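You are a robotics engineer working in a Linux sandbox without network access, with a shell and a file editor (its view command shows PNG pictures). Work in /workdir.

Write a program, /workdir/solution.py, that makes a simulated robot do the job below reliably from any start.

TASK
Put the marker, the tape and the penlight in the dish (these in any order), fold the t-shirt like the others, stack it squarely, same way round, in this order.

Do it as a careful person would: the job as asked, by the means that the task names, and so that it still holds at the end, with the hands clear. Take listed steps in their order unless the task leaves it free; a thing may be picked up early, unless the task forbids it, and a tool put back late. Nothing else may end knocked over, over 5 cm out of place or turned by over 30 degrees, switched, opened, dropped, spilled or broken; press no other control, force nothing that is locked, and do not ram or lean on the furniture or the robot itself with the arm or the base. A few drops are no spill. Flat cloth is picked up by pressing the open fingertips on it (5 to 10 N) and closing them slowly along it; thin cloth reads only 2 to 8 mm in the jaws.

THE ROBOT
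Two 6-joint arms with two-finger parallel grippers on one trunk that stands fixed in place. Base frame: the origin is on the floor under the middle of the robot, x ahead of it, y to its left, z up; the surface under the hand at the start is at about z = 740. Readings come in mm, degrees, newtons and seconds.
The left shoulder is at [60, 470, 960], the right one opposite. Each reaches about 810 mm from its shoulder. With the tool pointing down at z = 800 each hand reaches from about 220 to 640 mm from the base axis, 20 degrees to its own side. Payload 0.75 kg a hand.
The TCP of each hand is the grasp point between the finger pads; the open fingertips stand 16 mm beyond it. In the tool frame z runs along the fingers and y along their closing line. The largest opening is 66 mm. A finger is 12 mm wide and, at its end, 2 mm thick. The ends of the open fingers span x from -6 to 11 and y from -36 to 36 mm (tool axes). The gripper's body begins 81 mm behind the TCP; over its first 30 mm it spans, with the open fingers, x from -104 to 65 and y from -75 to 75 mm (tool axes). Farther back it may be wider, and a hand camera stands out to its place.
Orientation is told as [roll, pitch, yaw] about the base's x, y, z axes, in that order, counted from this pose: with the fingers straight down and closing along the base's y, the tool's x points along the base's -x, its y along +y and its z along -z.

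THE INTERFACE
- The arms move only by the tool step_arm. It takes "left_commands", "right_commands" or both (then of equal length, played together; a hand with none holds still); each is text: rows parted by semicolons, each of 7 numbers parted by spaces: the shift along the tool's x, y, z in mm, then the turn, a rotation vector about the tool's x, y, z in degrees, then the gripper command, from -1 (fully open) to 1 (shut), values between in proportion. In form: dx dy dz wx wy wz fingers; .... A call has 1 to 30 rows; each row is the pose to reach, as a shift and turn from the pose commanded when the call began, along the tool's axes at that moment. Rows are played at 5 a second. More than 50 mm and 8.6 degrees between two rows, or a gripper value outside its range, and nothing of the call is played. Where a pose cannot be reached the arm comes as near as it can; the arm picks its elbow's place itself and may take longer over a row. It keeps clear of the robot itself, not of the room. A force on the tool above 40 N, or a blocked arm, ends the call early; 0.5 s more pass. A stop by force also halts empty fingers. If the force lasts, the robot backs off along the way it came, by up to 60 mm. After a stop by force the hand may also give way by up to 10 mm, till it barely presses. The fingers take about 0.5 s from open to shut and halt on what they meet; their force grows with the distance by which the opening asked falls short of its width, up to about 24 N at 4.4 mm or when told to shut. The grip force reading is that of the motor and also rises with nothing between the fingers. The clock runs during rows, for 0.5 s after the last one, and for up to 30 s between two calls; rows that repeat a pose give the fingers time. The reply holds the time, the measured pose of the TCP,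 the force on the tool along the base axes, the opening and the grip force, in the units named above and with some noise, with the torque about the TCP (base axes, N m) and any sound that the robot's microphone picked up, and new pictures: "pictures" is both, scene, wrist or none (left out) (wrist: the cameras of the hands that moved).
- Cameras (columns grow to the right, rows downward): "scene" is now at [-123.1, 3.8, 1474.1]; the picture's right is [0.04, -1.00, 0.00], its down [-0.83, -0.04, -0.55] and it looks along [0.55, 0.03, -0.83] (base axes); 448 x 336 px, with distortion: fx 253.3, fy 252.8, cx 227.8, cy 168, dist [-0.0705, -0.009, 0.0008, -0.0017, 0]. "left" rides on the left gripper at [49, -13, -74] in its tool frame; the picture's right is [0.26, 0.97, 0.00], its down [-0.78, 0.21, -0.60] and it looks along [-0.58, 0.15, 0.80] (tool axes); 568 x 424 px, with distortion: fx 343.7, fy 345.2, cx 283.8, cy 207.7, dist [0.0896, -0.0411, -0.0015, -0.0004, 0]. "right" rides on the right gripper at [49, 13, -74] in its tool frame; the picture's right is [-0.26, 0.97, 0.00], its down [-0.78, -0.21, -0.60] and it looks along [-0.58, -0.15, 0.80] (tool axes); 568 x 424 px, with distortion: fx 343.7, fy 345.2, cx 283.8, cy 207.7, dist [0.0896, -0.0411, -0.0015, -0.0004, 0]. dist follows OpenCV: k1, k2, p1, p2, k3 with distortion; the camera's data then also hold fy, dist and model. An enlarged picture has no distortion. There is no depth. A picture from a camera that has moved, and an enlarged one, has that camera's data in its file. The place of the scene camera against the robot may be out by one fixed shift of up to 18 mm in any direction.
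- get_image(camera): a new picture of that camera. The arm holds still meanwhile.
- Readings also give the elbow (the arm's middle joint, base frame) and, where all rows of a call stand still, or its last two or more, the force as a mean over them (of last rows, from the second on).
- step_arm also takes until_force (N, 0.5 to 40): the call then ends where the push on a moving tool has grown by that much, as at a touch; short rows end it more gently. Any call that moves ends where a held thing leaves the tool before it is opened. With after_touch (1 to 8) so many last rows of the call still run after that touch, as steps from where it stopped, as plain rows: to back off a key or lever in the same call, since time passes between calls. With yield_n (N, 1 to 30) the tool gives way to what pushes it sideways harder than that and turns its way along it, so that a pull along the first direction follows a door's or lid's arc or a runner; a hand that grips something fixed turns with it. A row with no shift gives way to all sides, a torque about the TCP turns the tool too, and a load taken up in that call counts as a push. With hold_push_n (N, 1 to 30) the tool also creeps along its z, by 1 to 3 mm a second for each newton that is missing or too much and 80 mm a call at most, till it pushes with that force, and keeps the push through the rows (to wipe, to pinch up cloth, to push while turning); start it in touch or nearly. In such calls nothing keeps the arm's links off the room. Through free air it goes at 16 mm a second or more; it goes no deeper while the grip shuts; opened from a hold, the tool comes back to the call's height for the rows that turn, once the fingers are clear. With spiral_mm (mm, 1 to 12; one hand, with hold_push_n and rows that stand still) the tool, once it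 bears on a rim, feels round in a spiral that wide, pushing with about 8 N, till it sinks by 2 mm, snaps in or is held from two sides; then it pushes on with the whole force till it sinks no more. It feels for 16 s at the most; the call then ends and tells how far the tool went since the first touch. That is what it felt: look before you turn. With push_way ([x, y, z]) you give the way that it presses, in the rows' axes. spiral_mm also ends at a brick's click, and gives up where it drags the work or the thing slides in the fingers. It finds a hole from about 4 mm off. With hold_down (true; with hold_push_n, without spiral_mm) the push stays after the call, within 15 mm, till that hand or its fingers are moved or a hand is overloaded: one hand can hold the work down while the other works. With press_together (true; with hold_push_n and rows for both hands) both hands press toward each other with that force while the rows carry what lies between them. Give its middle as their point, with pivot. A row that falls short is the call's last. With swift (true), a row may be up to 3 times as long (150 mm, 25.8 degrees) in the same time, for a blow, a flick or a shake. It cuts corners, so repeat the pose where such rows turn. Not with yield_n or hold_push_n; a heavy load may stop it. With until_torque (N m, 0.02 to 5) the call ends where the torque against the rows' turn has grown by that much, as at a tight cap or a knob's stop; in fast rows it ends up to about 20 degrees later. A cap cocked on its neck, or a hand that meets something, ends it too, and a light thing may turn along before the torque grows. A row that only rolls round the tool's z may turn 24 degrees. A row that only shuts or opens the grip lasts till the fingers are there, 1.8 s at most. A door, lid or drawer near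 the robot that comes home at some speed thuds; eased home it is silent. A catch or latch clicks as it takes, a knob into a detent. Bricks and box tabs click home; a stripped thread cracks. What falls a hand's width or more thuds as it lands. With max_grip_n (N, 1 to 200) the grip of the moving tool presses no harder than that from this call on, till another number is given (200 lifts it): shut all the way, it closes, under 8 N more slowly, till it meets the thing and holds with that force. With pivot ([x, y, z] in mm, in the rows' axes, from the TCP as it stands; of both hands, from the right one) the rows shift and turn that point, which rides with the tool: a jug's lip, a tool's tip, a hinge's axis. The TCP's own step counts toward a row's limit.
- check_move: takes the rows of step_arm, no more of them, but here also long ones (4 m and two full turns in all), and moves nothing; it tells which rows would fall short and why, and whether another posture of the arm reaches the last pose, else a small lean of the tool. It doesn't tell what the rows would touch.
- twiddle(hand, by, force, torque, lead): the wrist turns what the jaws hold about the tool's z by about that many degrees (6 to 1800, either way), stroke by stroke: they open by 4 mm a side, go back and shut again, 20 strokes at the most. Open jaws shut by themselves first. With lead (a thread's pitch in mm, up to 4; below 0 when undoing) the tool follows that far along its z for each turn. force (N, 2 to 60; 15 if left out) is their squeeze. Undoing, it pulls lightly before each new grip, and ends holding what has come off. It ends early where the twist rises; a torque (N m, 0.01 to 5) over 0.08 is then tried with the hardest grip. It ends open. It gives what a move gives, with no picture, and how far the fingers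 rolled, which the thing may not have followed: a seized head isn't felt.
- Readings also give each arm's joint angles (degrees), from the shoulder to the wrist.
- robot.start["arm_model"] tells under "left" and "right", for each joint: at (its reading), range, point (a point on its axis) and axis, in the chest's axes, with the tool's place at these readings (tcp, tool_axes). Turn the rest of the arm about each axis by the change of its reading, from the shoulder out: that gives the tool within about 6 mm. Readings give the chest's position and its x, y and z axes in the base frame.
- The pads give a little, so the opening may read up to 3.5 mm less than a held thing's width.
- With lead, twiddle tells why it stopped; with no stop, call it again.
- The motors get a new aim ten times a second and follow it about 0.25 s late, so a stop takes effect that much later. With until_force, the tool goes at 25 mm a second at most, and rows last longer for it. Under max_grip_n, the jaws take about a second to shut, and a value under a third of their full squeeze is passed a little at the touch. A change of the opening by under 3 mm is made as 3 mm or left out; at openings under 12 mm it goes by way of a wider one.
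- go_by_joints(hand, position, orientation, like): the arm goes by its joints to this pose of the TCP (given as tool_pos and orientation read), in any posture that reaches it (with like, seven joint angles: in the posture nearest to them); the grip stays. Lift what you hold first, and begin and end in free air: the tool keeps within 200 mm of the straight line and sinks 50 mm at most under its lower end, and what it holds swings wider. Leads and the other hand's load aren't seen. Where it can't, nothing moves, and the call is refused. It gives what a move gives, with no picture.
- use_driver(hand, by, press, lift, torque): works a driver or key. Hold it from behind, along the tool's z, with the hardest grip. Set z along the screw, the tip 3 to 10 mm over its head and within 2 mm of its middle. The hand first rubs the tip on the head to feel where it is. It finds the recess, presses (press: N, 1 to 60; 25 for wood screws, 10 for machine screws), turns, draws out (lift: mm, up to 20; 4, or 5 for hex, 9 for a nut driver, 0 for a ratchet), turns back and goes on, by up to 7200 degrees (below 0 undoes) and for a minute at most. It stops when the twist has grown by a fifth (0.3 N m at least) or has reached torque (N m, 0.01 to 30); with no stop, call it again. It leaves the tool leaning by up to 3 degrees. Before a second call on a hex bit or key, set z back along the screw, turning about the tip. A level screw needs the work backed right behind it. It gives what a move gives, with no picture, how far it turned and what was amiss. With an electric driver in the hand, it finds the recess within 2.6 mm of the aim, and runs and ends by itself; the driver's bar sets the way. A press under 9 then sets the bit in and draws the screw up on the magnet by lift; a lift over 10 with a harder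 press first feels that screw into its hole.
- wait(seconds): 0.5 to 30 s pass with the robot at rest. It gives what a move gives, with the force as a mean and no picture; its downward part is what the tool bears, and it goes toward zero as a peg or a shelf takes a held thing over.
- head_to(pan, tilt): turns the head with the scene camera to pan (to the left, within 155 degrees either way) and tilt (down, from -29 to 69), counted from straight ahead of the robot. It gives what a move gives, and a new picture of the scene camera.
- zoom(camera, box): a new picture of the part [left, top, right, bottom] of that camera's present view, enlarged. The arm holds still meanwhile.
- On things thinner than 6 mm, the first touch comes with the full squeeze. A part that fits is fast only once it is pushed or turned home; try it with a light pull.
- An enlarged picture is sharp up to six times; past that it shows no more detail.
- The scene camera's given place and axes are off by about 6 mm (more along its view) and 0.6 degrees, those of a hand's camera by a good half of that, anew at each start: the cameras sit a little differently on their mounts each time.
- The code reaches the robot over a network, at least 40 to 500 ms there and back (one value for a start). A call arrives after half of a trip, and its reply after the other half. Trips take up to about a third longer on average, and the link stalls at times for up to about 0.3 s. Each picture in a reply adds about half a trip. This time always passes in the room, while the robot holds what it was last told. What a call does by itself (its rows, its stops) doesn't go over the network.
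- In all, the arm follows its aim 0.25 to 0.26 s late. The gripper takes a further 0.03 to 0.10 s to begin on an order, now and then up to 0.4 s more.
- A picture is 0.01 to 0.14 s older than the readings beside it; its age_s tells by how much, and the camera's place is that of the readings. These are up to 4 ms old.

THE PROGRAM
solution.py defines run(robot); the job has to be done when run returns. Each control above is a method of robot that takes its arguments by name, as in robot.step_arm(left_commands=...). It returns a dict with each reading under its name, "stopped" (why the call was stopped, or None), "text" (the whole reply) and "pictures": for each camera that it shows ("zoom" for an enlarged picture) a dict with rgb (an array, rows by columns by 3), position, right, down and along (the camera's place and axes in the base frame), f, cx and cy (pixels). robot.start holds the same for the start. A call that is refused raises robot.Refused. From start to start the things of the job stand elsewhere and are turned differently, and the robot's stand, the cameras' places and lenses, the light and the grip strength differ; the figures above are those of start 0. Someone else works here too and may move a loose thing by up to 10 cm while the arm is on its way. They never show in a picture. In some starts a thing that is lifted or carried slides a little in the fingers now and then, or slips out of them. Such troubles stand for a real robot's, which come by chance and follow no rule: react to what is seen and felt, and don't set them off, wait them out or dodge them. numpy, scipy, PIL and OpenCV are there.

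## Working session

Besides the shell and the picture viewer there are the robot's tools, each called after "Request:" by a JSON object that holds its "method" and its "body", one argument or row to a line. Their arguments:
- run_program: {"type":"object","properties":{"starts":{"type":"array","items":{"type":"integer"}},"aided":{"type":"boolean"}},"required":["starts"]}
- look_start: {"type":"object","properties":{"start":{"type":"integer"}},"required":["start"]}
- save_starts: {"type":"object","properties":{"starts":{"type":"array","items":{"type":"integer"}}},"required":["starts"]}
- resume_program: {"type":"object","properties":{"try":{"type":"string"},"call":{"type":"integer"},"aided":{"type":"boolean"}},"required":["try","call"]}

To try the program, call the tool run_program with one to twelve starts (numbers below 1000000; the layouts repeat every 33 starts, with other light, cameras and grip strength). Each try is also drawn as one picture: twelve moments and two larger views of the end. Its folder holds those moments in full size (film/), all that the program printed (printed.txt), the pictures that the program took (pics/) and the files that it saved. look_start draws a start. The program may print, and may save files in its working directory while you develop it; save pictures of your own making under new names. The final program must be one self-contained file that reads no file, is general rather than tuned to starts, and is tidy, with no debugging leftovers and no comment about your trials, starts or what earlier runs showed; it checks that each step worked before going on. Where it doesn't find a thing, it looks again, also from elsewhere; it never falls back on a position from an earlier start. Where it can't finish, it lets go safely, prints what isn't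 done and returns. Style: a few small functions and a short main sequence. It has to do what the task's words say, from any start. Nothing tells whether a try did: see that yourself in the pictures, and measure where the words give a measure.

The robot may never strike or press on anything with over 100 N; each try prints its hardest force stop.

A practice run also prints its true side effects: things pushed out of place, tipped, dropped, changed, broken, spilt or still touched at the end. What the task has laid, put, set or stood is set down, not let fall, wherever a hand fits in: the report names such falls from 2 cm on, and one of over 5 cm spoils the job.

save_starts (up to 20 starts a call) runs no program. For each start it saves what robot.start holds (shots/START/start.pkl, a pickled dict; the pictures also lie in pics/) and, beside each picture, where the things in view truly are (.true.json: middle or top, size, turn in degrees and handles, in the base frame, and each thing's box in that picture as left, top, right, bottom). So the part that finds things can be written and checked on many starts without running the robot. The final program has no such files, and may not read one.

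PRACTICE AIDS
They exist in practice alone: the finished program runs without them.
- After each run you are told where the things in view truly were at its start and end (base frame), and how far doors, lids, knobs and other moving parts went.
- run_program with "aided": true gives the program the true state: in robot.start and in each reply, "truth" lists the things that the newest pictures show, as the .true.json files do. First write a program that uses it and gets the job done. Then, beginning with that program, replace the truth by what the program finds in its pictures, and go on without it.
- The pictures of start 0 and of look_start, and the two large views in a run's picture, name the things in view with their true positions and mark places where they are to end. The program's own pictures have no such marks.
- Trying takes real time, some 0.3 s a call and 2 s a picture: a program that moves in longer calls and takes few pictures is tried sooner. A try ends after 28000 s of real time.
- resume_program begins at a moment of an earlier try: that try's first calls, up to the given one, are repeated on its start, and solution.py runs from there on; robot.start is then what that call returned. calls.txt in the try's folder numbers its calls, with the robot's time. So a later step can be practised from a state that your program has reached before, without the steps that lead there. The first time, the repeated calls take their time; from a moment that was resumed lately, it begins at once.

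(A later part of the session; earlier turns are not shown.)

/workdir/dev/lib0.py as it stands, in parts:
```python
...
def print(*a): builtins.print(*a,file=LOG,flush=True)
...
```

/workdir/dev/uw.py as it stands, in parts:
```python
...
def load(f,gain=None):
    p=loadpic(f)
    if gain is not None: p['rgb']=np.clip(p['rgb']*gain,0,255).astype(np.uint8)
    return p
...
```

View /workdir/runs/038_start2119/film.png

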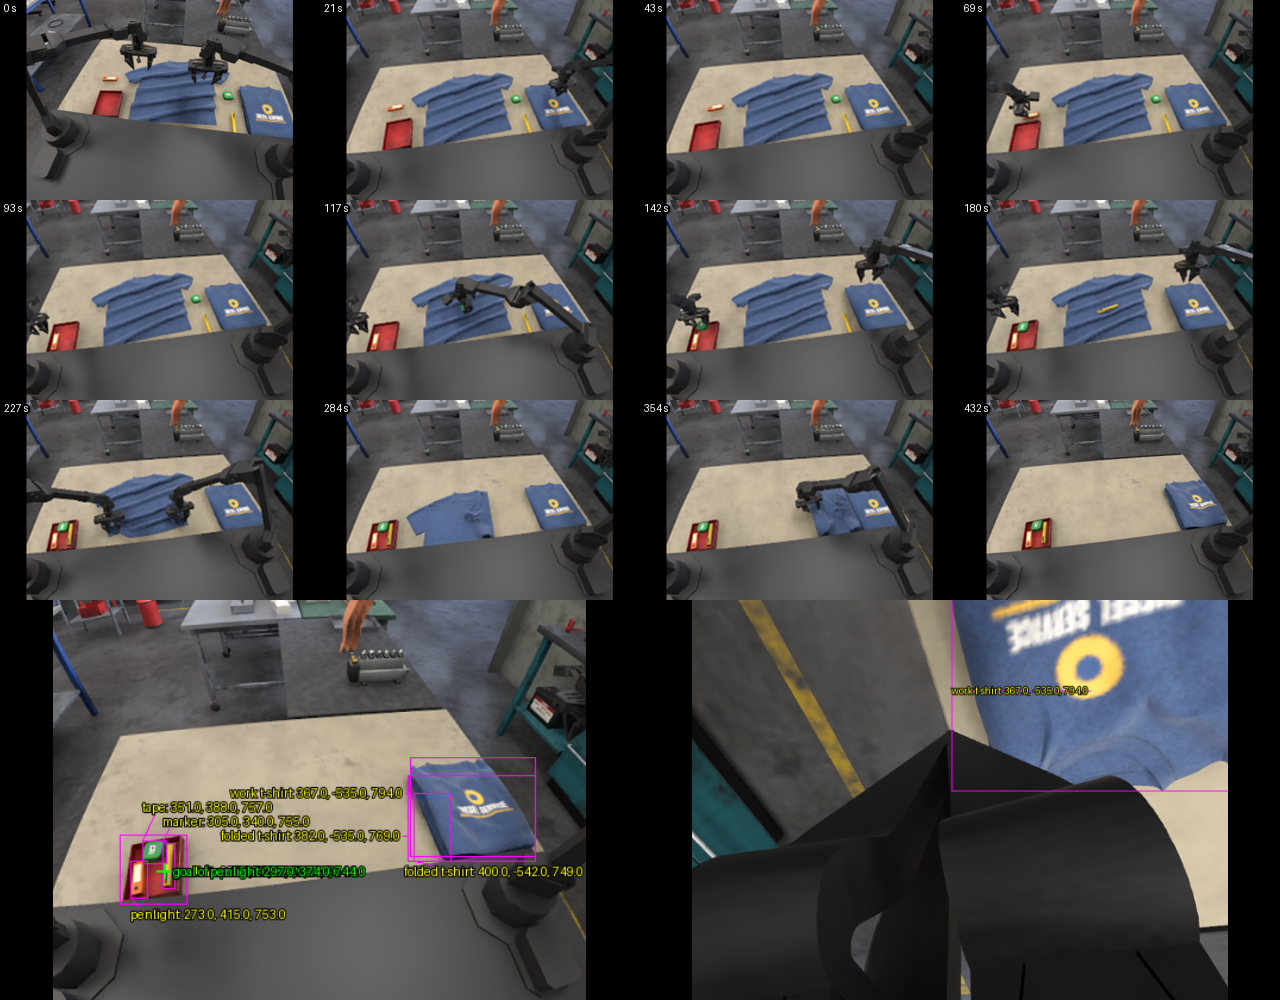

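Request:
{"method": "run_program", "body": {
  "starts": [2147,2148,2150,2153,2156,2159,2162,2165,2168,2171,2174,2177]
}}

```text
start 2147: the program ran to its end; ended at 381 s after 294 calls; force stops 1, the hardest at 40 N; side effects: none; picture: runs/039_start2147/film.png
truly, at the start (base frame, mm): marker middle [390.0, -339.0, 751.0], turned 3.0 degrees; dish top [413.0, 285.0, 744.0], turned -76.0 degrees; tape middle [511.0, -370.0, 753.0], turned -51.0 degrees; penlight middle [606.0, 350.0, 749.0], turned 158.0 degrees; work t-shirt middle [590.0, -58.0, 750.0], its own corners (two of the hem, then the upper outer ends) [[352.0, -292.0, 742.0], [281.0, 175.0, 750.0], [669.0, 280.0, 747.0], [779.0, -398.0, 744.0]], the middle of its top edge [823.0, -59.0, 742.0], 73% lying open; dish middle [413.0, 285.0, 755.0], turned -76.0 degrees
truly, at the end (base frame, mm): marker middle [416.0, 254.0, 755.0], turned -171.0 degrees; dish top [411.0, 290.0, 744.0], turned -78.0 degrees; tape middle [460.0, 315.0, 757.0], turned -167.0 degrees; penlight middle [374.0, 327.0, 753.0], turned -163.0 degrees; work t-shirt middle [472.0, -596.0, 792.0], its own corners (two of the hem, then the upper outer ends) [[597.0, -483.0, 791.0], [608.0, -717.0, 797.0], [500.0, -540.0, 788.0], [476.0, -534.0, 789.0]], the middle of its top edge [657.0, -611.0, 781.0], 28% lying open; folded t-shirt middle [482.0, -586.0, 769.0], turned -89.0 degrees; folded t-shirt middle [500.0, -592.0, 749.0], turned -91.0 degrees
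The job is done.

start 2148: the program ran to its end; ended at 410 s after 310 calls; force stops 0; side effects: none; picture: runs/039_start2148/film.png
truly, at the start (base frame, mm): marker middle [372.0, -355.0, 751.0], turned -23.0 degrees; dish top [417.0, 321.0, 744.0], turned -78.0 degrees; tape middle [497.0, -373.0, 753.0], turned -81.0 degrees; penlight middle [583.0, 362.0, 749.0], turned -50.0 degrees; work t-shirt middle [590.0, -58.0, 750.0], its own corners (two of the hem, then the upper outer ends) [[352.0, -292.0, 742.0], [281.0, 175.0, 750.0], [669.0, 280.0, 747.0], [779.0, -398.0, 744.0]], the middle of its top edge [823.0, -59.0, 742.0], 73% lying open; dish middle [417.0, 321.0, 755.0], turned -78.0 degrees
truly, at the end (base frame, mm): marker middle [426.0, 282.0, 755.0], turned -167.0 degrees; dish top [418.0, 321.0, 744.0], turned -78.0 degrees; tape middle [470.0, 338.0, 757.0], turned 10.0 degrees; penlight middle [378.0, 351.0, 753.0], turned 12.0 degrees; work t-shirt middle [467.0, -582.0, 793.0], its own corners (two of the hem, then the upper outer ends) [[591.0, -484.0, 804.0], [575.0, -692.0, 797.0], [500.0, -533.0, 792.0], [468.0, -510.0, 781.0]], the middle of its top edge [651.0, -591.0, 781.0], 28% lying open; folded t-shirt middle [480.0, -583.0, 769.0], turned -88.0 degrees; folded t-shirt middle [497.0, -588.0, 749.0], turned -90.0 degrees
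The job is done.

start 2150: the program ran to its end; ended at 481 s after 294 calls; force stops 0; side effects: none; picture: runs/039_start2150/film.png
truly, at the start (base frame, mm): marker middle [279.0, -356.0, 751.0], turned 4.0 degrees; dish top [315.0, 272.0, 744.0], turned -83.0 degrees; tape middle [470.0, -362.0, 753.0], turned -109.0 degrees; penlight middle [568.0, 382.0, 749.0], turned -2.0 degrees; work t-shirt middle [490.0, -58.0, 750.0], its own corners (two of the hem, then the upper outer ends) [[252.0, -292.0, 742.0], [181.0, 175.0, 750.0], [569.0, 280.0, 747.0], [679.0, -398.0, 744.0]], the middle of its top edge [723.0, -59.0, 742.0], 73% lying open; dish middle [315.0, 272.0, 755.0], turned -83.0 degrees
truly, at the end (base frame, mm): marker middle [323.0, 234.0, 755.0], turned -169.0 degrees; dish top [320.0, 273.0, 744.0], turned -81.0 degrees; tape middle [372.0, 287.0, 757.0], turned 7.0 degrees; penlight middle [284.0, 305.0, 753.0], turned 10.0 degrees; work t-shirt middle [373.0, -590.0, 792.0], its own corners (two of the hem, then the upper outer ends) [[487.0, -460.0, 795.0], [494.0, -706.0, 788.0], [393.0, -560.0, 787.0], [373.0, -531.0, 787.0]], the middle of its top edge [559.0, -589.0, 781.0], 29% lying open; folded t-shirt middle [382.0, -585.0, 769.0], turned -89.0 degrees; folded t-shirt middle [400.0, -591.0, 749.0], turned -91.0 degrees
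The job is done.

start 2153: the program ran to its end; ended at 362 s after 298 calls; force stops 0; side effects: none; picture: runs/039_start2153/film.png
truly, at the start (base frame, mm): marker middle [296.0, -342.0, 751.0], turned -32.0 degrees; dish top [356.0, 277.0, 744.0], turned -100.0 degrees; tape middle [476.0, -343.0, 753.0], turned -84.0 degrees; penlight middle [559.0, 372.0, 749.0], turned -119.0 degrees; work t-shirt middle [490.0, -58.0, 750.0], its own corners (two of the hem, then the upper outer ends) [[252.0, -292.0, 742.0], [181.0, 175.0, 750.0], [569.0, 280.0, 747.0], [679.0, -398.0, 744.0]], the middle of its top edge [723.0, -59.0, 742.0], 73% lying open; dish middle [356.0, 277.0, 755.0], turned -100.0 degrees
truly, at the end (base frame, mm): marker middle [351.0, 234.0, 755.0], turned 173.0 degrees; dish top [356.0, 276.0, 744.0], turned -98.0 degrees; tape middle [408.0, 271.0, 757.0], turned -8.0 degrees; penlight middle [333.0, 317.0, 753.0], turned 176.0 degrees; work t-shirt middle [376.0, -584.0, 792.0], its own corners (two of the hem, then the upper outer ends) [[501.0, -456.0, 790.0], [493.0, -684.0, 787.0], [422.0, -523.0, 785.0], [379.0, -511.0, 784.0]], the middle of its top edge [563.0, -588.0, 781.0], 29% lying open; folded t-shirt middle [381.0, -585.0, 769.0], turned -89.0 degrees; folded t-shirt middle [399.0, -592.0, 749.0], turned -91.0 degrees
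The job is done.

start 2156: the program ran to its end; ended at 417 s after 297 calls; force stops 0; side effects: none; picture: runs/039_start2156/film.png
truly, at the start (base frame, mm): marker middle [270.0, -320.0, 751.0], turned 10.0 degrees; dish top [323.0, 278.0, 744.0], turned -99.0 degrees; tape middle [450.0, -333.0, 753.0], turned -97.0 degrees; penlight middle [519.0, 427.0, 749.0], turned 70.0 degrees; work t-shirt middle [490.0, -58.0, 750.0], its own corners (two of the hem, then the upper outer ends) [[252.0, -292.0, 742.0], [181.0, 175.0, 750.0], [569.0, 280.0, 747.0], [679.0, -398.0, 744.0]], the middle of its top edge [723.0, -59.0, 742.0], 73% lying open; dish middle [323.0, 278.0, 755.0], turned -99.0 degrees
truly, at the end (base frame, mm): marker middle [295.0, 242.0, 755.0], turned 165.0 degrees; dish top [310.0, 280.0, 744.0], turned -102.0 degrees; tape middle [357.0, 281.0, 757.0], turned -17.0 degrees; penlight middle [289.0, 327.0, 753.0], turned -11.0 degrees; work t-shirt middle [375.0, -593.0, 792.0], its own corners (two of the hem, then the upper outer ends) [[489.0, -477.0, 800.0], [484.0, -700.0, 788.0], [407.0, -540.0, 791.0], [374.0, -543.0, 792.0]], the middle of its top edge [566.0, -596.0, 781.0], 29% lying open; folded t-shirt middle [382.0, -585.0, 769.0], turned -89.0 degrees; folded t-shirt middle [400.0, -592.0, 749.0], turned -91.0 degrees
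The job is done.

start 2159: the program ran to its end; ended at 360 s after 293 calls; force stops 0; side effects: none; picture: runs/039_start2159/film.png
truly, at the start (base frame, mm): marker middle [282.0, -307.0, 751.0], turned 19.0 degrees; dish top [316.0, 352.0, 744.0], turned -84.0 degrees; tape middle [434.0, -304.0, 753.0], turned -60.0 degrees; penlight middle [496.0, 457.0, 749.0], turned -42.0 degrees; work t-shirt middle [490.0, -8.0, 750.0], its own corners (two of the hem, then the upper outer ends) [[252.0, -242.0, 742.0], [181.0, 225.0, 750.0], [569.0, 330.0, 747.0], [679.0, -348.0, 744.0]], the middle of its top edge [723.0, -9.0, 742.0], 73% lying open; dish middle [316.0, 352.0, 755.0], turned -84.0 degrees
truly, at the end (base frame, mm): marker middle [311.0, 307.0, 755.0], turned 179.0 degrees; dish top [311.0, 349.0, 744.0], turned -87.0 degrees; tape middle [361.0, 360.0, 757.0], turned -180.0 degrees; penlight middle [279.0, 389.0, 753.0], turned 6.0 degrees; work t-shirt middle [375.0, -537.0, 792.0], its own corners (two of the hem, then the upper outer ends) [[519.0, -417.0, 797.0], [483.0, -650.0, 792.0], [411.0, -507.0, 787.0], [365.0, -478.0, 780.0]], the middle of its top edge [554.0, -522.0, 781.0], 29% lying open; folded t-shirt middle [382.0, -535.0, 769.0], turned -89.0 degrees; folded t-shirt middle [400.0, -542.0, 749.0], turned -91.0 degrees
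The job is done.

start 2162: the program ran to its end; ended at 435 s after 295 calls; force stops 0; side effects: none; picture: runs/039_start2162/film.png
truly, at the start (base frame, mm): marker middle [270.0, -336.0, 751.0], turned -25.0 degrees; dish top [301.0, 266.0, 744.0], turned -88.0 degrees; tape middle [424.0, -368.0, 753.0], turned -92.0 degrees; penlight middle [484.0, 359.0, 749.0], turned 162.0 degrees; work t-shirt middle [490.0, -58.0, 750.0], its own corners (two of the hem, then the upper outer ends) [[252.0, -292.0, 742.0], [181.0, 175.0, 750.0], [569.0, 280.0, 747.0], [679.0, -398.0, 744.0]], the middle of its top edge [723.0, -59.0, 742.0], 73% lying open; dish middle [301.0, 266.0, 755.0], turned -88.0 degrees
truly, at the end (base frame, mm): marker middle [309.0, 228.0, 755.0], turned -171.0 degrees; dish top [307.0, 268.0, 744.0], turned -83.0 degrees; tape middle [358.0, 284.0, 757.0], turned 9.0 degrees; penlight middle [277.0, 302.0, 753.0], turned -171.0 degrees; work t-shirt middle [373.0, -584.0, 793.0], its own corners (two of the hem, then the upper outer ends) [[486.0, -454.0, 796.0], [468.0, -694.0, 798.0], [390.0, -558.0, 789.0], [374.0, -521.0, 785.0]], the middle of its top edge [557.0, -584.0, 781.0], 29% lying open; folded t-shirt middle [382.0, -586.0, 769.0], turned -89.0 degrees; folded t-shirt middle [400.0, -592.0, 749.0], turned -91.0 degrees
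The job is done.

start 2165: the program ran to its end; ended at 343 s after 270 calls; force stops 1, the hardest at 49 N; side effects: none; picture: runs/039_start2165/film.png
truly, at the start (base frame, mm): marker middle [279.0, -379.0, 751.0], turned -5.0 degrees; dish top [302.0, 288.0, 744.0], turned -109.0 degrees; tape middle [401.0, -389.0, 753.0], turned -107.0 degrees; penlight middle [442.0, 269.0, 749.0], turned -94.0 degrees; work t-shirt middle [490.0, -108.0, 750.0], its own corners (two of the hem, then the upper outer ends) [[252.0, -342.0, 742.0], [181.0, 125.0, 750.0], [569.0, 230.0, 747.0], [679.0, -448.0, 744.0]], the middle of its top edge [723.0, -109.0, 742.0], 73% lying open; dish middle [302.0, 288.0, 755.0], turned -109.0 degrees; folded t-shirt middle [382.0, -636.0, 769.0], turned -89.0 degrees; folded t-shirt middle [400.0, -643.0, 749.0], turned -91.0 degrees
truly, at the end (base frame, mm): marker middle [275.0, 248.0, 755.0], turned 161.0 degrees; dish top [295.0, 286.0, 744.0], turned -108.0 degrees; tape middle [343.0, 278.0, 757.0], turned -20.0 degrees; penlight middle [277.0, 332.0, 753.0], turned -19.0 degrees; work t-shirt middle [374.0, -641.0, 793.0], its own corners (two of the hem, then the upper outer ends) [[488.0, -522.0, 789.0], [481.0, -729.0, 789.0], [397.0, -593.0, 792.0], [368.0, -592.0, 789.0]], the middle of its top edge [561.0, -639.0, 781.0], 28% lying open; folded t-shirt middle [381.0, -635.0, 769.0], turned -89.0 degrees; folded t-shirt middle [399.0, -642.0, 749.0], turned -91.0 degrees
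The job is done.

start 2168: the program ran to its end; ended at 396 s after 287 calls; force stops 0; side effects: none; picture: runs/039_start2168/film.png
truly, at the start (base frame, mm): marker middle [297.0, -334.0, 751.0], turned -24.0 degrees; dish top [292.0, 337.0, 744.0], turned -87.0 degrees; tape middle [429.0, -359.0, 753.0], turned -105.0 degrees; penlight middle [433.0, 276.0, 749.0], turned -62.0 degrees; work t-shirt middle [490.0, -58.0, 750.0], its own corners (two of the hem, then the upper outer ends) [[252.0, -292.0, 742.0], [181.0, 175.0, 750.0], [569.0, 280.0, 747.0], [679.0, -398.0, 744.0]], the middle of its top edge [723.0, -59.0, 742.0], 73% lying open; dish middle [292.0, 337.0, 755.0], turned -87.0 degrees
truly, at the end (base frame, mm): marker middle [288.0, 294.0, 755.0], turned 179.0 degrees; dish top [287.0, 334.0, 744.0], turned -89.0 degrees; tape middle [342.0, 342.0, 757.0], turned -3.0 degrees; penlight middle [258.0, 370.0, 753.0], turned -1.0 degrees; work t-shirt middle [370.0, -586.0, 793.0], its own corners (two of the hem, then the upper outer ends) [[487.0, -463.0, 802.0], [491.0, -689.0, 787.0], [398.0, -540.0, 790.0], [366.0, -513.0, 781.0]], the middle of its top edge [559.0, -588.0, 781.0], 29% lying open; folded t-shirt middle [382.0, -585.0, 769.0], turned -89.0 degrees; folded t-shirt middle [400.0, -592.0, 749.0], turned -92.0 degrees
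The job is done.

start 2171: the program ran to its end; ended at 411 s after 287 calls; force stops 1, the hardest at 40 N; side effects: none; picture: runs/039_start2171/film.png
truly, at the start (base frame, mm): marker middle [328.0, -330.0, 751.0], turned 0.0 degrees; dish top [303.0, 278.0, 744.0], turned -97.0 degrees; tape middle [451.0, -357.0, 753.0], turned -76.0 degrees; penlight middle [481.0, 327.0, 749.0], turned -32.0 degrees; work t-shirt middle [490.0, -58.0, 750.0], its own corners (two of the hem, then the upper outer ends) [[252.0, -292.0, 742.0], [181.0, 175.0, 750.0], [569.0, 280.0, 747.0], [679.0, -398.0, 744.0]], the middle of its top edge [723.0, -59.0, 742.0], 73% lying open; dish middle [303.0, 278.0, 755.0], turned -97.0 degrees; folded t-shirt middle [382.0, -586.0, 769.0], turned -89.0 degrees; folded t-shirt middle [400.0, -593.0, 749.0], turned -91.0 degrees
truly, at the end (base frame, mm): marker middle [316.0, 243.0, 755.0], turned -167.0 degrees; dish top [314.0, 280.0, 744.0], turned -87.0 degrees; tape middle [366.0, 291.0, 757.0], turned 5.0 degrees; penlight middle [283.0, 316.0, 753.0], turned 12.0 degrees; work t-shirt middle [371.0, -590.0, 793.0], its own corners (two of the hem, then the upper outer ends) [[489.0, -473.0, 796.0], [496.0, -712.0, 793.0], [375.0, -549.0, 789.0], [373.0, -531.0, 789.0]], the middle of its top edge [559.0, -602.0, 781.0], 28% lying open; folded t-shirt middle [382.0, -585.0, 769.0], turned -89.0 degrees; folded t-shirt middle [399.0, -592.0, 749.0], turned -91.0 degrees
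The job is done.

start 2174: the program ran to its end; ended at 377 s after 314 calls; force stops 0; side effects: none; picture: runs/039_start2174/film.png
truly, at the start (base frame, mm): marker middle [322.0, -353.0, 751.0], turned -1.0 degrees; dish top [368.0, 297.0, 744.0], turned -85.0 degrees; tape middle [475.0, -369.0, 753.0], turned -109.0 degrees; penlight middle [623.0, 391.0, 749.0], turned 97.0 degrees; work t-shirt middle [490.0, -58.0, 750.0], its own corners (two of the hem, then the upper outer ends) [[252.0, -292.0, 742.0], [181.0, 175.0, 750.0], [569.0, 280.0, 747.0], [679.0, -398.0, 744.0]], the middle of its top edge [723.0, -59.0, 742.0], 73% lying open; dish middle [368.0, 297.0, 755.0], turned -85.0 degrees; folded t-shirt middle [382.0, -586.0, 769.0], turned -89.0 degrees
truly, at the end (base frame, mm): marker middle [365.0, 258.0, 755.0], turned -170.0 degrees; dish top [370.0, 298.0, 744.0], turned -82.0 degrees; tape middle [418.0, 314.0, 757.0], turned 7.0 degrees; penlight middle [335.0, 332.0, 753.0], turned -171.0 degrees; work t-shirt middle [367.0, -588.0, 793.0], its own corners (two of the hem, then the upper outer ends) [[482.0, -479.0, 801.0], [477.0, -695.0, 794.0], [399.0, -532.0, 788.0], [369.0, -522.0, 787.0]], the middle of its top edge [556.0, -591.0, 781.0], 29% lying open; folded t-shirt middle [381.0, -585.0, 769.0], turned -88.0 degrees; folded t-shirt middle [399.0, -591.0, 749.0], turned -91.0 degrees
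The job is done.

start 2177: the program ran to its end; ended at 358 s after 301 calls; force stops 0; side effects: none; picture: runs/039_start2177/film.png
truly, at the start (base frame, mm): marker middle [324.0, -318.0, 751.0], turned -9.0 degrees; dish top [347.0, 354.0, 744.0], turned -94.0 degrees; tape middle [542.0, -317.0, 753.0], turned -118.0 degrees; penlight middle [563.0, 443.0, 749.0], turned 156.0 degrees; work t-shirt middle [540.0, -8.0, 750.0], its own corners (two of the hem, then the upper outer ends) [[302.0, -242.0, 742.0], [231.0, 225.0, 750.0], [619.0, 330.0, 747.0], [729.0, -348.0, 744.0]], the middle of its top edge [773.0, -9.0, 742.0], 73% lying open; dish middle [347.0, 354.0, 755.0], turned -94.0 degrees
truly, at the end (base frame, mm): marker middle [340.0, 328.0, 755.0], turned -174.0 degrees; dish top [346.0, 362.0, 744.0], turned -88.0 degrees; tape middle [391.0, 377.0, 757.0], turned 8.0 degrees; penlight middle [324.0, 408.0, 753.0], turned -171.0 degrees; work t-shirt middle [427.0, -541.0, 792.0], its own corners (two of the hem, then the upper outer ends) [[533.0, -441.0, 791.0], [540.0, -659.0, 789.0], [454.0, -491.0, 790.0], [439.0, -479.0, 788.0]], the middle of its top edge [617.0, -555.0, 781.0], 29% lying open; folded t-shirt middle [432.0, -535.0, 769.0], turned -89.0 degrees; folded t-shirt middle [450.0, -541.0, 749.0], turned -91.0 degrees
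The job is done.
```

```bash
cd /workdir/dev && python3 wv.py 039 2147,2148,2150,2153,2156,2159,2162,2165,2168,2171,2174,2177 -1 4 400
```

```text
2147 r1/2  R [-2,-7,-10,-10,-4] [5,-2] L [13,10,6,2,4] [0,-11]
2148 r2/3  R [11,8,3,1,0] [2,4] L [-8,-3,-8,-7,-6] [-3,-7]
2150 r1/2  R [-3,-6,-5,-6,3] [0,-8] L [-4,0,0,1,-5] [1,-10]
2153 r1/2  R [5,2,1,1,5] [0,-10] L [-5,-5,-5,-5,-7] [10,-7]
2156 r1/2  R [-4,-7,-9,-11,-8] [4,-9] L [1,-1,-1,0,-5] [0,-12]
2159 r1/2  R [0,-4,-7,-6,-3] [6,-9] L [-6,-9,-8,-4,-5] [5,-5]
2162 r1/2  R [3,1,-3,2,10] [-1,-7] L [-7,-5,-5,-5,-8] [7,-8]
2165 r1/2  R [3,-1,-3,1,9] [0,-8] L [7,9,10,8,5] [0,-9]
2168 r1/2  R [2,-2,-2,-2,1] [0,-7] L [-5,-5,-6,2,6] [-8,-9]
2171 r1/2  R [2,-1,-7,-2,1] [3,-3] L [6,6,7,7,-3] [1,-11]
2174 r1/2  R [3,1,-1,-2,1] [-1,-5] L [-7,-6,2,3,9] [-10,-9]
2177 r1/2  R [-4,-6,-6,-3,4] [5,-6] L [-5,1,6,6,-6] [10,-12]
```

View /workdir/dev/out/b.png

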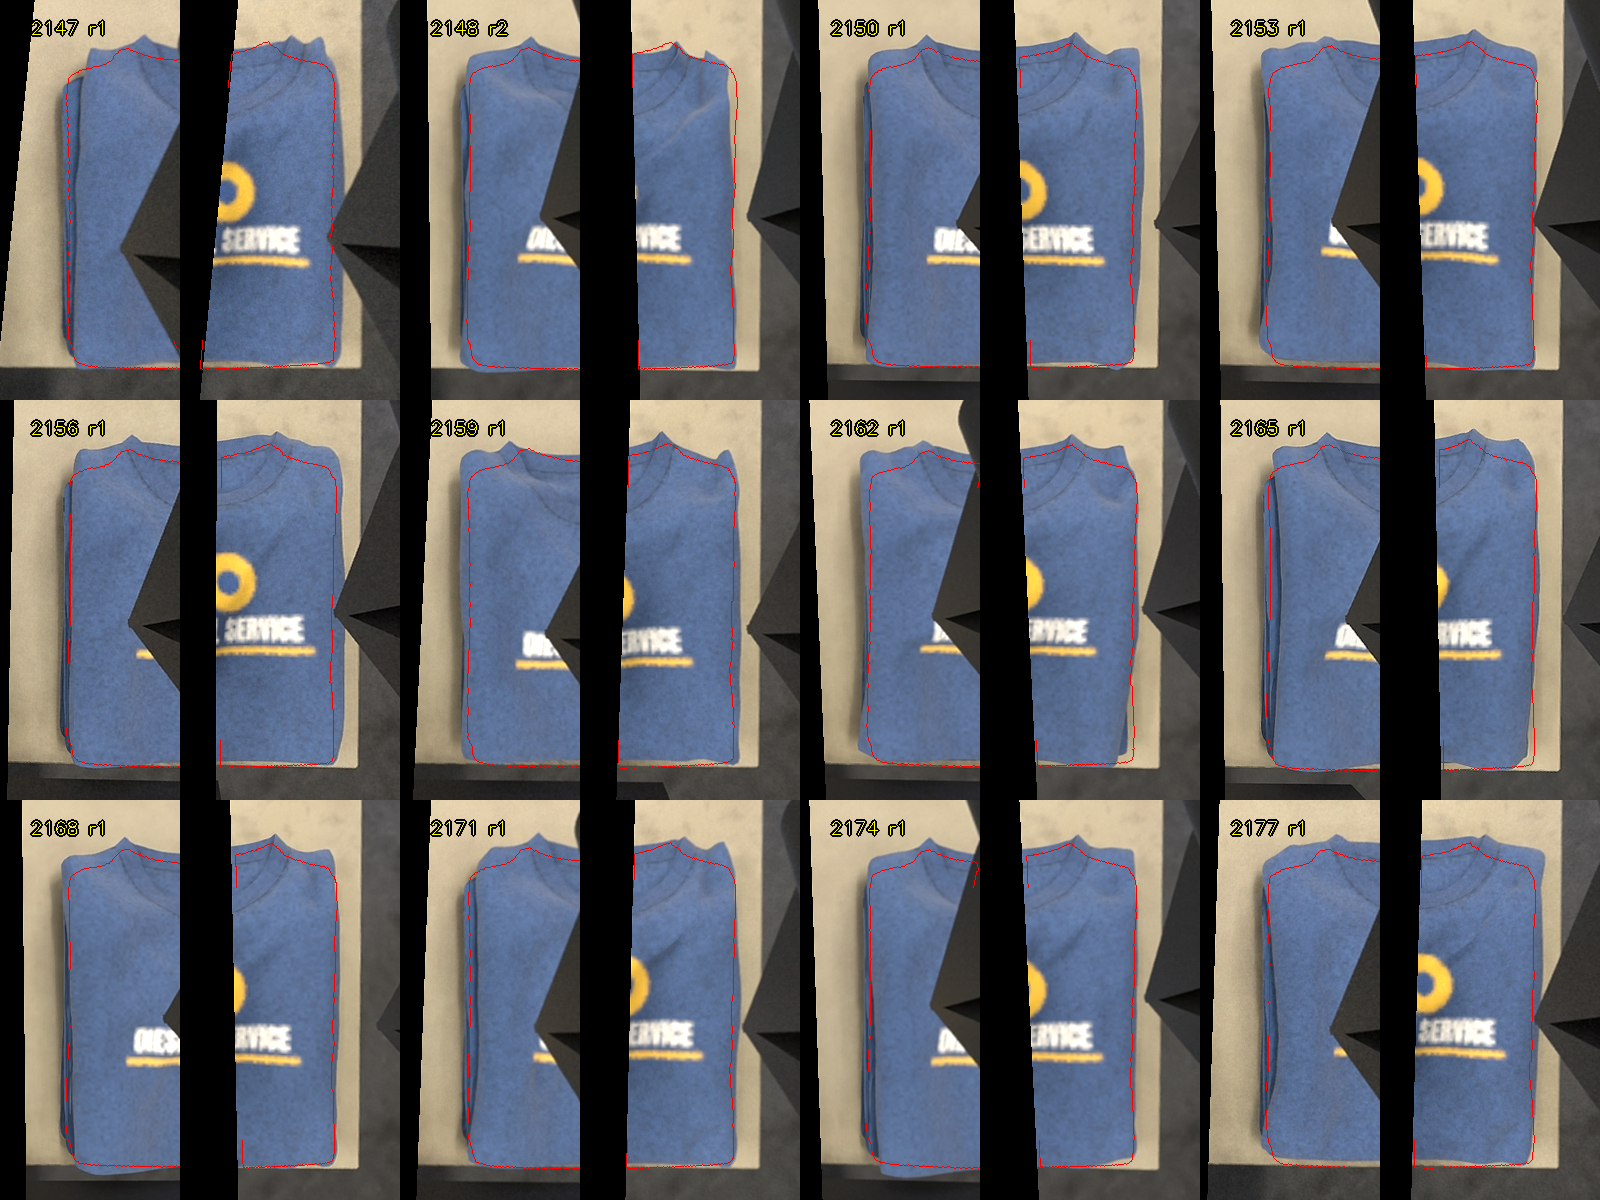

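Request:
{"method": "run_program", "body": {
  "starts": [2184,2187,2190,2193,2196,2199,2202,2205,2208]
}}

```text
start 2184: the program ran to its end; ended at 475 s after 290 calls; force stops 0; side effects: none; picture: runs/040_start2184/film.png
truly, at the start (base frame, mm): marker middle [342.0, -344.0, 751.0], turned 10.0 degrees; dish top [311.0, 273.0, 744.0], turned -85.0 degrees; tape middle [479.0, -344.0, 753.0], turned -97.0 degrees; penlight middle [440.0, 259.0, 749.0], turned -96.0 degrees; work t-shirt middle [490.0, -58.0, 750.0], its own corners (two of the hem, then the upper outer ends) [[252.0, -292.0, 742.0], [181.0, 175.0, 750.0], [569.0, 280.0, 747.0], [679.0, -398.0, 744.0]], the middle of its top edge [723.0, -59.0, 742.0], 73% lying open; dish middle [311.0, 273.0, 755.0], turned -85.0 degrees
truly, at the end (base frame, mm): marker middle [321.0, 236.0, 755.0], turned -168.0 degrees; dish top [315.0, 275.0, 744.0], turned -81.0 degrees; tape middle [366.0, 291.0, 757.0], turned 11.0 degrees; penlight middle [280.0, 310.0, 753.0], turned 9.0 degrees; work t-shirt middle [374.0, -587.0, 792.0], its own corners (two of the hem, then the upper outer ends) [[486.0, -464.0, 801.0], [487.0, -695.0, 787.0], [402.0, -536.0, 782.0], [376.0, -529.0, 787.0]], the middle of its top edge [560.0, -590.0, 781.0], 29% lying open; folded t-shirt middle [382.0, -585.0, 769.0], turned -89.0 degrees; folded t-shirt middle [400.0, -592.0, 749.0], turned -91.0 degrees
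The job is done.

start 2187: the program ran to its end; ended at 375 s after 293 calls; force stops 0; side effects: none; picture: runs/040_start2187/film.png
truly, at the start (base frame, mm): marker middle [306.0, -332.0, 751.0], turned -23.0 degrees; dish top [313.0, 294.0, 744.0], turned -98.0 degrees; tape middle [469.0, -342.0, 753.0], turned -92.0 degrees; penlight middle [603.0, 339.0, 749.0], turned 177.0 degrees; work t-shirt middle [490.0, -58.0, 750.0], its own corners (two of the hem, then the upper outer ends) [[252.0, -292.0, 742.0], [181.0, 175.0, 750.0], [569.0, 280.0, 747.0], [679.0, -398.0, 744.0]], the middle of its top edge [723.0, -59.0, 742.0], 73% lying open; dish middle [313.0, 294.0, 755.0], turned -98.0 degrees
truly, at the end (base frame, mm): marker middle [312.0, 256.0, 755.0], turned 180.0 degrees; dish top [316.0, 296.0, 744.0], turned -93.0 degrees; tape middle [369.0, 301.0, 757.0], turned -2.0 degrees; penlight middle [289.0, 335.0, 753.0], turned 178.0 degrees; work t-shirt middle [369.0, -587.0, 792.0], its own corners (two of the hem, then the upper outer ends) [[479.0, -461.0, 795.0], [492.0, -699.0, 789.0], [404.0, -534.0, 787.0], [371.0, -534.0, 787.0]], the middle of its top edge [555.0, -595.0, 781.0], 29% lying open; folded t-shirt middle [382.0, -585.0, 769.0], turned -89.0 degrees; folded t-shirt middle [400.0, -592.0, 749.0], turned -91.0 degrees
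The job is done.

start 2190: the program ran to its end; ended at 383 s after 292 calls; force stops 0; side effects: none; picture: runs/040_start2190/film.png
truly, at the start (base frame, mm): marker middle [317.0, -276.0, 751.0], turned 7.0 degrees; dish top [337.0, 365.0, 744.0], turned -93.0 degrees; tape middle [498.0, -295.0, 753.0], turned -96.0 degrees; penlight middle [568.0, 401.0, 749.0], turned -8.0 degrees; work t-shirt middle [540.0, -8.0, 750.0], its own corners (two of the hem, then the upper outer ends) [[302.0, -242.0, 742.0], [231.0, 225.0, 750.0], [619.0, 330.0, 747.0], [729.0, -348.0, 744.0]], the middle of its top edge [773.0, -9.0, 742.0], 73% lying open; dish middle [337.0, 365.0, 755.0], turned -93.0 degrees
truly, at the end (base frame, mm): marker middle [324.0, 333.0, 755.0], turned 172.0 degrees; dish top [330.0, 370.0, 744.0], turned -96.0 degrees; tape middle [385.0, 375.0, 757.0], turned -8.0 degrees; penlight middle [306.0, 411.0, 753.0], turned -6.0 degrees; work t-shirt middle [420.0, -538.0, 792.0], its own corners (two of the hem, then the upper outer ends) [[534.0, -416.0, 799.0], [535.0, -641.0, 791.0], [440.0, -505.0, 787.0], [419.0, -475.0, 787.0]], the middle of its top edge [606.0, -542.0, 781.0], 29% lying open; folded t-shirt middle [432.0, -535.0, 769.0], turned -89.0 degrees; folded t-shirt middle [450.0, -542.0, 749.0], turned -91.0 degrees; dish middle [330.0, 370.0, 755.0], turned -96.0 degrees
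The job is done.

start 2193: the program ran to its end; ended at 410 s after 293 calls; force stops 0; side effects: none; picture: runs/040_start2193/film.png
truly, at the start (base frame, mm): marker middle [311.0, -334.0, 751.0], turned -27.0 degrees; dish top [296.0, 277.0, 744.0], turned -100.0 degrees; tape middle [497.0, -358.0, 753.0], turned -96.0 degrees; penlight middle [509.0, 339.0, 749.0], turned -90.0 degrees; work t-shirt middle [490.0, -58.0, 750.0], its own corners (two of the hem, then the upper outer ends) [[252.0, -292.0, 742.0], [181.0, 175.0, 750.0], [569.0, 280.0, 747.0], [679.0, -398.0, 744.0]], the middle of its top edge [723.0, -59.0, 742.0], 73% lying open; dish middle [296.0, 277.0, 755.0], turned -100.0 degrees
truly, at the end (base frame, mm): marker middle [284.0, 236.0, 755.0], turned 171.0 degrees; dish top [292.0, 277.0, 744.0], turned -99.0 degrees; tape middle [344.0, 278.0, 757.0], turned -10.0 degrees; penlight middle [270.0, 320.0, 753.0], turned -10.0 degrees; work t-shirt middle [376.0, -591.0, 792.0], its own corners (two of the hem, then the upper outer ends) [[502.0, -476.0, 799.0], [496.0, -705.0, 793.0], [415.0, -519.0, 780.0], [370.0, -539.0, 787.0]], the middle of its top edge [562.0, -596.0, 781.0], 29% lying open; folded t-shirt middle [382.0, -585.0, 769.0], turned -89.0 degrees; folded t-shirt middle [400.0, -592.0, 749.0], turned -91.0 degrees
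The job is done.

start 2196: the program ran to its end; ended at 433 s after 295 calls; force stops 0; side effects: none; picture: runs/040_start2196/film.png
truly, at the start (base frame, mm): marker middle [337.0, -314.0, 751.0], turned -22.0 degrees; dish top [346.0, 349.0, 744.0], turned -96.0 degrees; tape middle [471.0, -299.0, 753.0], turned -82.0 degrees; penlight middle [560.0, 404.0, 749.0], turned 80.0 degrees; work t-shirt middle [540.0, -8.0, 750.0], its own corners (two of the hem, then the upper outer ends) [[302.0, -242.0, 742.0], [231.0, 225.0, 750.0], [619.0, 330.0, 747.0], [729.0, -348.0, 744.0]], the middle of its top edge [773.0, -9.0, 742.0], 73% lying open; dish middle [346.0, 349.0, 755.0], turned -96.0 degrees
truly, at the end (base frame, mm): marker middle [337.0, 301.0, 755.0], turned 174.0 degrees; dish top [343.0, 343.0, 744.0], turned -97.0 degrees; tape middle [397.0, 339.0, 757.0], turned -10.0 degrees; penlight middle [320.0, 381.0, 753.0], turned -6.0 degrees; work t-shirt middle [425.0, -535.0, 793.0], its own corners (two of the hem, then the upper outer ends) [[547.0, -407.0, 803.0], [539.0, -659.0, 793.0], [464.0, -514.0, 794.0], [419.0, -437.0, 793.0]], the middle of its top edge [611.0, -538.0, 781.0], 30% lying open; folded t-shirt middle [432.0, -535.0, 769.0], turned -89.0 degrees; folded t-shirt middle [450.0, -542.0, 749.0], turned -91.0 degrees
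The job is done.

start 2199: the program ran to its end; ended at 405 s after 354 calls; force stops 0; side effects: none; picture: runs/040_start2199/film.png
truly, at the start (base frame, mm): marker middle [312.0, -365.0, 751.0], turned 13.0 degrees; dish top [324.0, 351.0, 744.0], turned -91.0 degrees; tape middle [426.0, -337.0, 753.0], turned -95.0 degrees; penlight middle [521.0, 339.0, 749.0], turned 162.0 degrees; work t-shirt middle [490.0, -58.0, 750.0], its own corners (two of the hem, then the upper outer ends) [[252.0, -292.0, 742.0], [181.0, 175.0, 750.0], [569.0, 280.0, 747.0], [679.0, -398.0, 744.0]], the middle of its top edge [723.0, -59.0, 742.0], 73% lying open; dish middle [324.0, 351.0, 755.0], turned -91.0 degrees; folded t-shirt middle [382.0, -586.0, 769.0], turned -89.0 degrees; folded t-shirt middle [400.0, -593.0, 749.0], turned -91.0 degrees
truly, at the end (base frame, mm): marker middle [302.0, 307.0, 753.0], turned 165.0 degrees; dish top [316.0, 348.0, 744.0], turned -98.0 degrees; tape middle [363.0, 350.0, 757.0], turned -10.0 degrees; penlight middle [290.0, 390.0, 753.0], turned 170.0 degrees; work t-shirt middle [381.0, -593.0, 792.0], its own corners (two of the hem, then the upper outer ends) [[498.0, -481.0, 797.0], [464.0, -688.0, 791.0], [412.0, -540.0, 788.0], [378.0, -533.0, 787.0]], the middle of its top edge [573.0, -598.0, 775.0], 29% lying open; folded t-shirt middle [382.0, -585.0, 769.0], turned -89.0 degrees; folded t-shirt middle [400.0, -591.0, 749.0], turned -91.0 degrees
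The job is done.

start 2202: the program ran to its end; ended at 473 s after 291 calls; force stops 0; side effects: none; picture: runs/040_start2202/film.png
truly, at the start (base frame, mm): marker middle [272.0, -314.0, 751.0], turned 12.0 degrees; dish top [309.0, 366.0, 744.0], turned -91.0 degrees; tape middle [461.0, -319.0, 753.0], turned -104.0 degrees; penlight middle [492.0, 413.0, 749.0], turned -72.0 degrees; work t-shirt middle [490.0, -8.0, 750.0], its own corners (two of the hem, then the upper outer ends) [[252.0, -242.0, 742.0], [181.0, 225.0, 750.0], [569.0, 330.0, 747.0], [679.0, -348.0, 744.0]], the middle of its top edge [723.0, -9.0, 742.0], 73% lying open; dish middle [309.0, 366.0, 755.0], turned -91.0 degrees
truly, at the end (base frame, mm): marker middle [313.0, 325.0, 755.0], turned -178.0 degrees; dish top [311.0, 365.0, 744.0], turned -90.0 degrees; tape middle [365.0, 369.0, 757.0], turned 0.0 degrees; penlight middle [280.0, 401.0, 753.0], turned 1.0 degrees; work t-shirt middle [368.0, -538.0, 793.0], its own corners (two of the hem, then the upper outer ends) [[482.0, -428.0, 802.0], [495.0, -661.0, 788.0], [384.0, -498.0, 792.0], [375.0, -466.0, 782.0]], the middle of its top edge [555.0, -554.0, 781.0], 29% lying open; folded t-shirt middle [382.0, -536.0, 769.0], turned -89.0 degrees; folded t-shirt middle [400.0, -542.0, 749.0], turned -91.0 degrees; dish middle [311.0, 365.0, 755.0], turned -90.0 degrees
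The job is done.

start 2205: the program ran to its end; ended at 395 s after 312 calls; force stops 0; side effects: none; picture: runs/040_start2205/film.png
truly, at the start (base frame, mm): marker middle [333.0, -275.0, 751.0], turned 17.0 degrees; dish top [350.0, 395.0, 744.0], turned -97.0 degrees; tape middle [544.0, -314.0, 753.0], turned -70.0 degrees; penlight middle [548.0, 397.0, 749.0], turned -135.0 degrees; work t-shirt middle [540.0, -8.0, 750.0], its own corners (two of the hem, then the upper outer ends) [[302.0, -242.0, 742.0], [231.0, 225.0, 750.0], [619.0, 330.0, 747.0], [729.0, -348.0, 744.0]], the middle of its top edge [773.0, -9.0, 742.0], 73% lying open; dish middle [350.0, 395.0, 755.0], turned -97.0 degrees
truly, at the end (base frame, mm): marker middle [345.0, 350.0, 755.0], turned 177.0 degrees; dish top [348.0, 393.0, 744.0], turned -95.0 degrees; tape middle [401.0, 389.0, 757.0], turned 176.0 degrees; penlight middle [324.0, 432.0, 753.0], turned -178.0 degrees; work t-shirt middle [419.0, -537.0, 792.0], its own corners (two of the hem, then the upper outer ends) [[532.0, -421.0, 797.0], [543.0, -643.0, 789.0], [440.0, -502.0, 784.0], [413.0, -473.0, 783.0]], the middle of its top edge [606.0, -538.0, 781.0], 29% lying open; folded t-shirt middle [431.0, -535.0, 769.0], turned -89.0 degrees; folded t-shirt middle [449.0, -542.0, 749.0], turned -91.0 degrees; dish middle [348.0, 393.0, 755.0], turned -95.0 degrees
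The job is done.

start 2208: the program ran to its end; ended at 479 s after 304 calls; force stops 0; side effects: none; picture: runs/040_start2208/film.png
truly, at the start (base frame, mm): marker middle [314.0, -325.0, 751.0], turned 2.0 degrees; dish top [372.0, 361.0, 744.0], turned -88.0 degrees; tape middle [524.0, -290.0, 753.0], turned -70.0 degrees; penlight middle [582.0, 442.0, 749.0], turned -80.0 degrees; work t-shirt middle [540.0, -8.0, 750.0], its own corners (two of the hem, then the upper outer ends) [[302.0, -242.0, 742.0], [231.0, 225.0, 750.0], [619.0, 330.0, 747.0], [729.0, -348.0, 744.0]], the middle of its top edge [773.0, -9.0, 742.0], 73% lying open; dish middle [372.0, 361.0, 755.0], turned -88.0 degrees
truly, at the end (base frame, mm): marker middle [375.0, 335.0, 755.0], turned -169.0 degrees; dish top [374.0, 369.0, 744.0], turned -83.0 degrees; tape middle [425.0, 387.0, 757.0], turned 10.0 degrees; penlight middle [346.0, 408.0, 753.0], turned 16.0 degrees; work t-shirt middle [423.0, -539.0, 793.0], its own corners (two of the hem, then the upper outer ends) [[539.0, -421.0, 806.0], [531.0, -630.0, 802.0], [412.0, -505.0, 787.0], [417.0, -484.0, 781.0]], the middle of its top edge [596.0, -552.0, 781.0], 28% lying open; folded t-shirt middle [432.0, -536.0, 769.0], turned -89.0 degrees; folded t-shirt middle [450.0, -542.0, 749.0], turned -91.0 degrees; dish middle [374.0, 369.0, 755.0], turned -83.0 degrees
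The job is done.
```

```bash
cd /workdir/dev && cmp ../solution.py sol_038.py && echo same && python3 wv.py 040 2184,2187,2190,2193,2196,2199,2202,2205,2208 -1 3 450; grep -n -i -E "open\(|pickle|truth|# dev|note\(|start[0-9]|import " ../solution.py; cat ../runs/04*_start*/printed.txt | sort | uniq -c
python3 - <<'E'
import glob,json
for d in sorted(glob.glob('/workdir/runs/03[89]_start*')+glob.glob('/workdir/runs/040_start*')):
    n=0;ms=[]
    for f in sorted(glob.glob(d+'/pics/*_zoom.json')):
        j=json.load(open(f))
        if j['position'][2]<1100: n+=1
    print(d[-4:],n,end=' | ')
E
```

```text
same
2184 r1/2  R [3,1,-4,-5,3] [6,-8] L [-5,-5,-6,-6,-6] [4,-8]
2187 r1/2  R [2,-1,-2,-3,0] [-1,-4] L [-6,-2,2,-1,-6] [-3,-9]
2190 r1/2  R [0,-4,-4,-4,-1] [4,-6] L [-9,-5,-6,0,-5] [-3,-8]
2193 r1/2  R [0,-3,-3,-6,0] [5,-8] L [9,8,7,6,-2] [8,-11]
2196 r1/2  R [-5,-11,-15,-10,-4] [-1,-9] L [-5,-6,-9,-6,-6] [4,-8]
2199 r1/2  R [-4,-3,-6,-6,-2] [8,-6] L [4,6,8,1,-3] [10,-6]
2202 r1/2  R [-4,-6,-8,-5,-1] [-4,-2] L [11,4,0,-6,-5] [-1,-11]
2205 r1/2  R [2,-2,-4,-3,-2] [4,-9] L [-5,-4,-5,1,6] [-12,-8]
2208 r1/2  R [0,-3,-7,-4,-1] [7,3] L [-4,1,3,1,3] [1,-8]
8:import math
9:import re
10:from collections import namedtuple
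11:from contextlib import contextmanager
13:import cv2
14:import numpy as np
15:from scipy.optimize import least_squares
16:from scipy.spatial.transform import Rotation
      9 The job is done.
2112 5 | 2113 7 | 2116 5 | 2119 7 | 2122 5 | 2125 9 | 2128 8 | 2131 7 | 2134 6 | 2137 6 | 2140 7 | 2143 6 | 2147 7 | 2148 6 | 2150 5 | 2153 5 | 2156 7 | 2159 6 | 2162 7 | 2165 5 | 2168 6 | 2171 5 | 2174 7 | 2177 8 | 2184 6 | 2187 7 | 2190 6 | 2193 5 | 2196 6 | 2199 10 | 2202 5 | 2205 6 | 2208 10 | 
```

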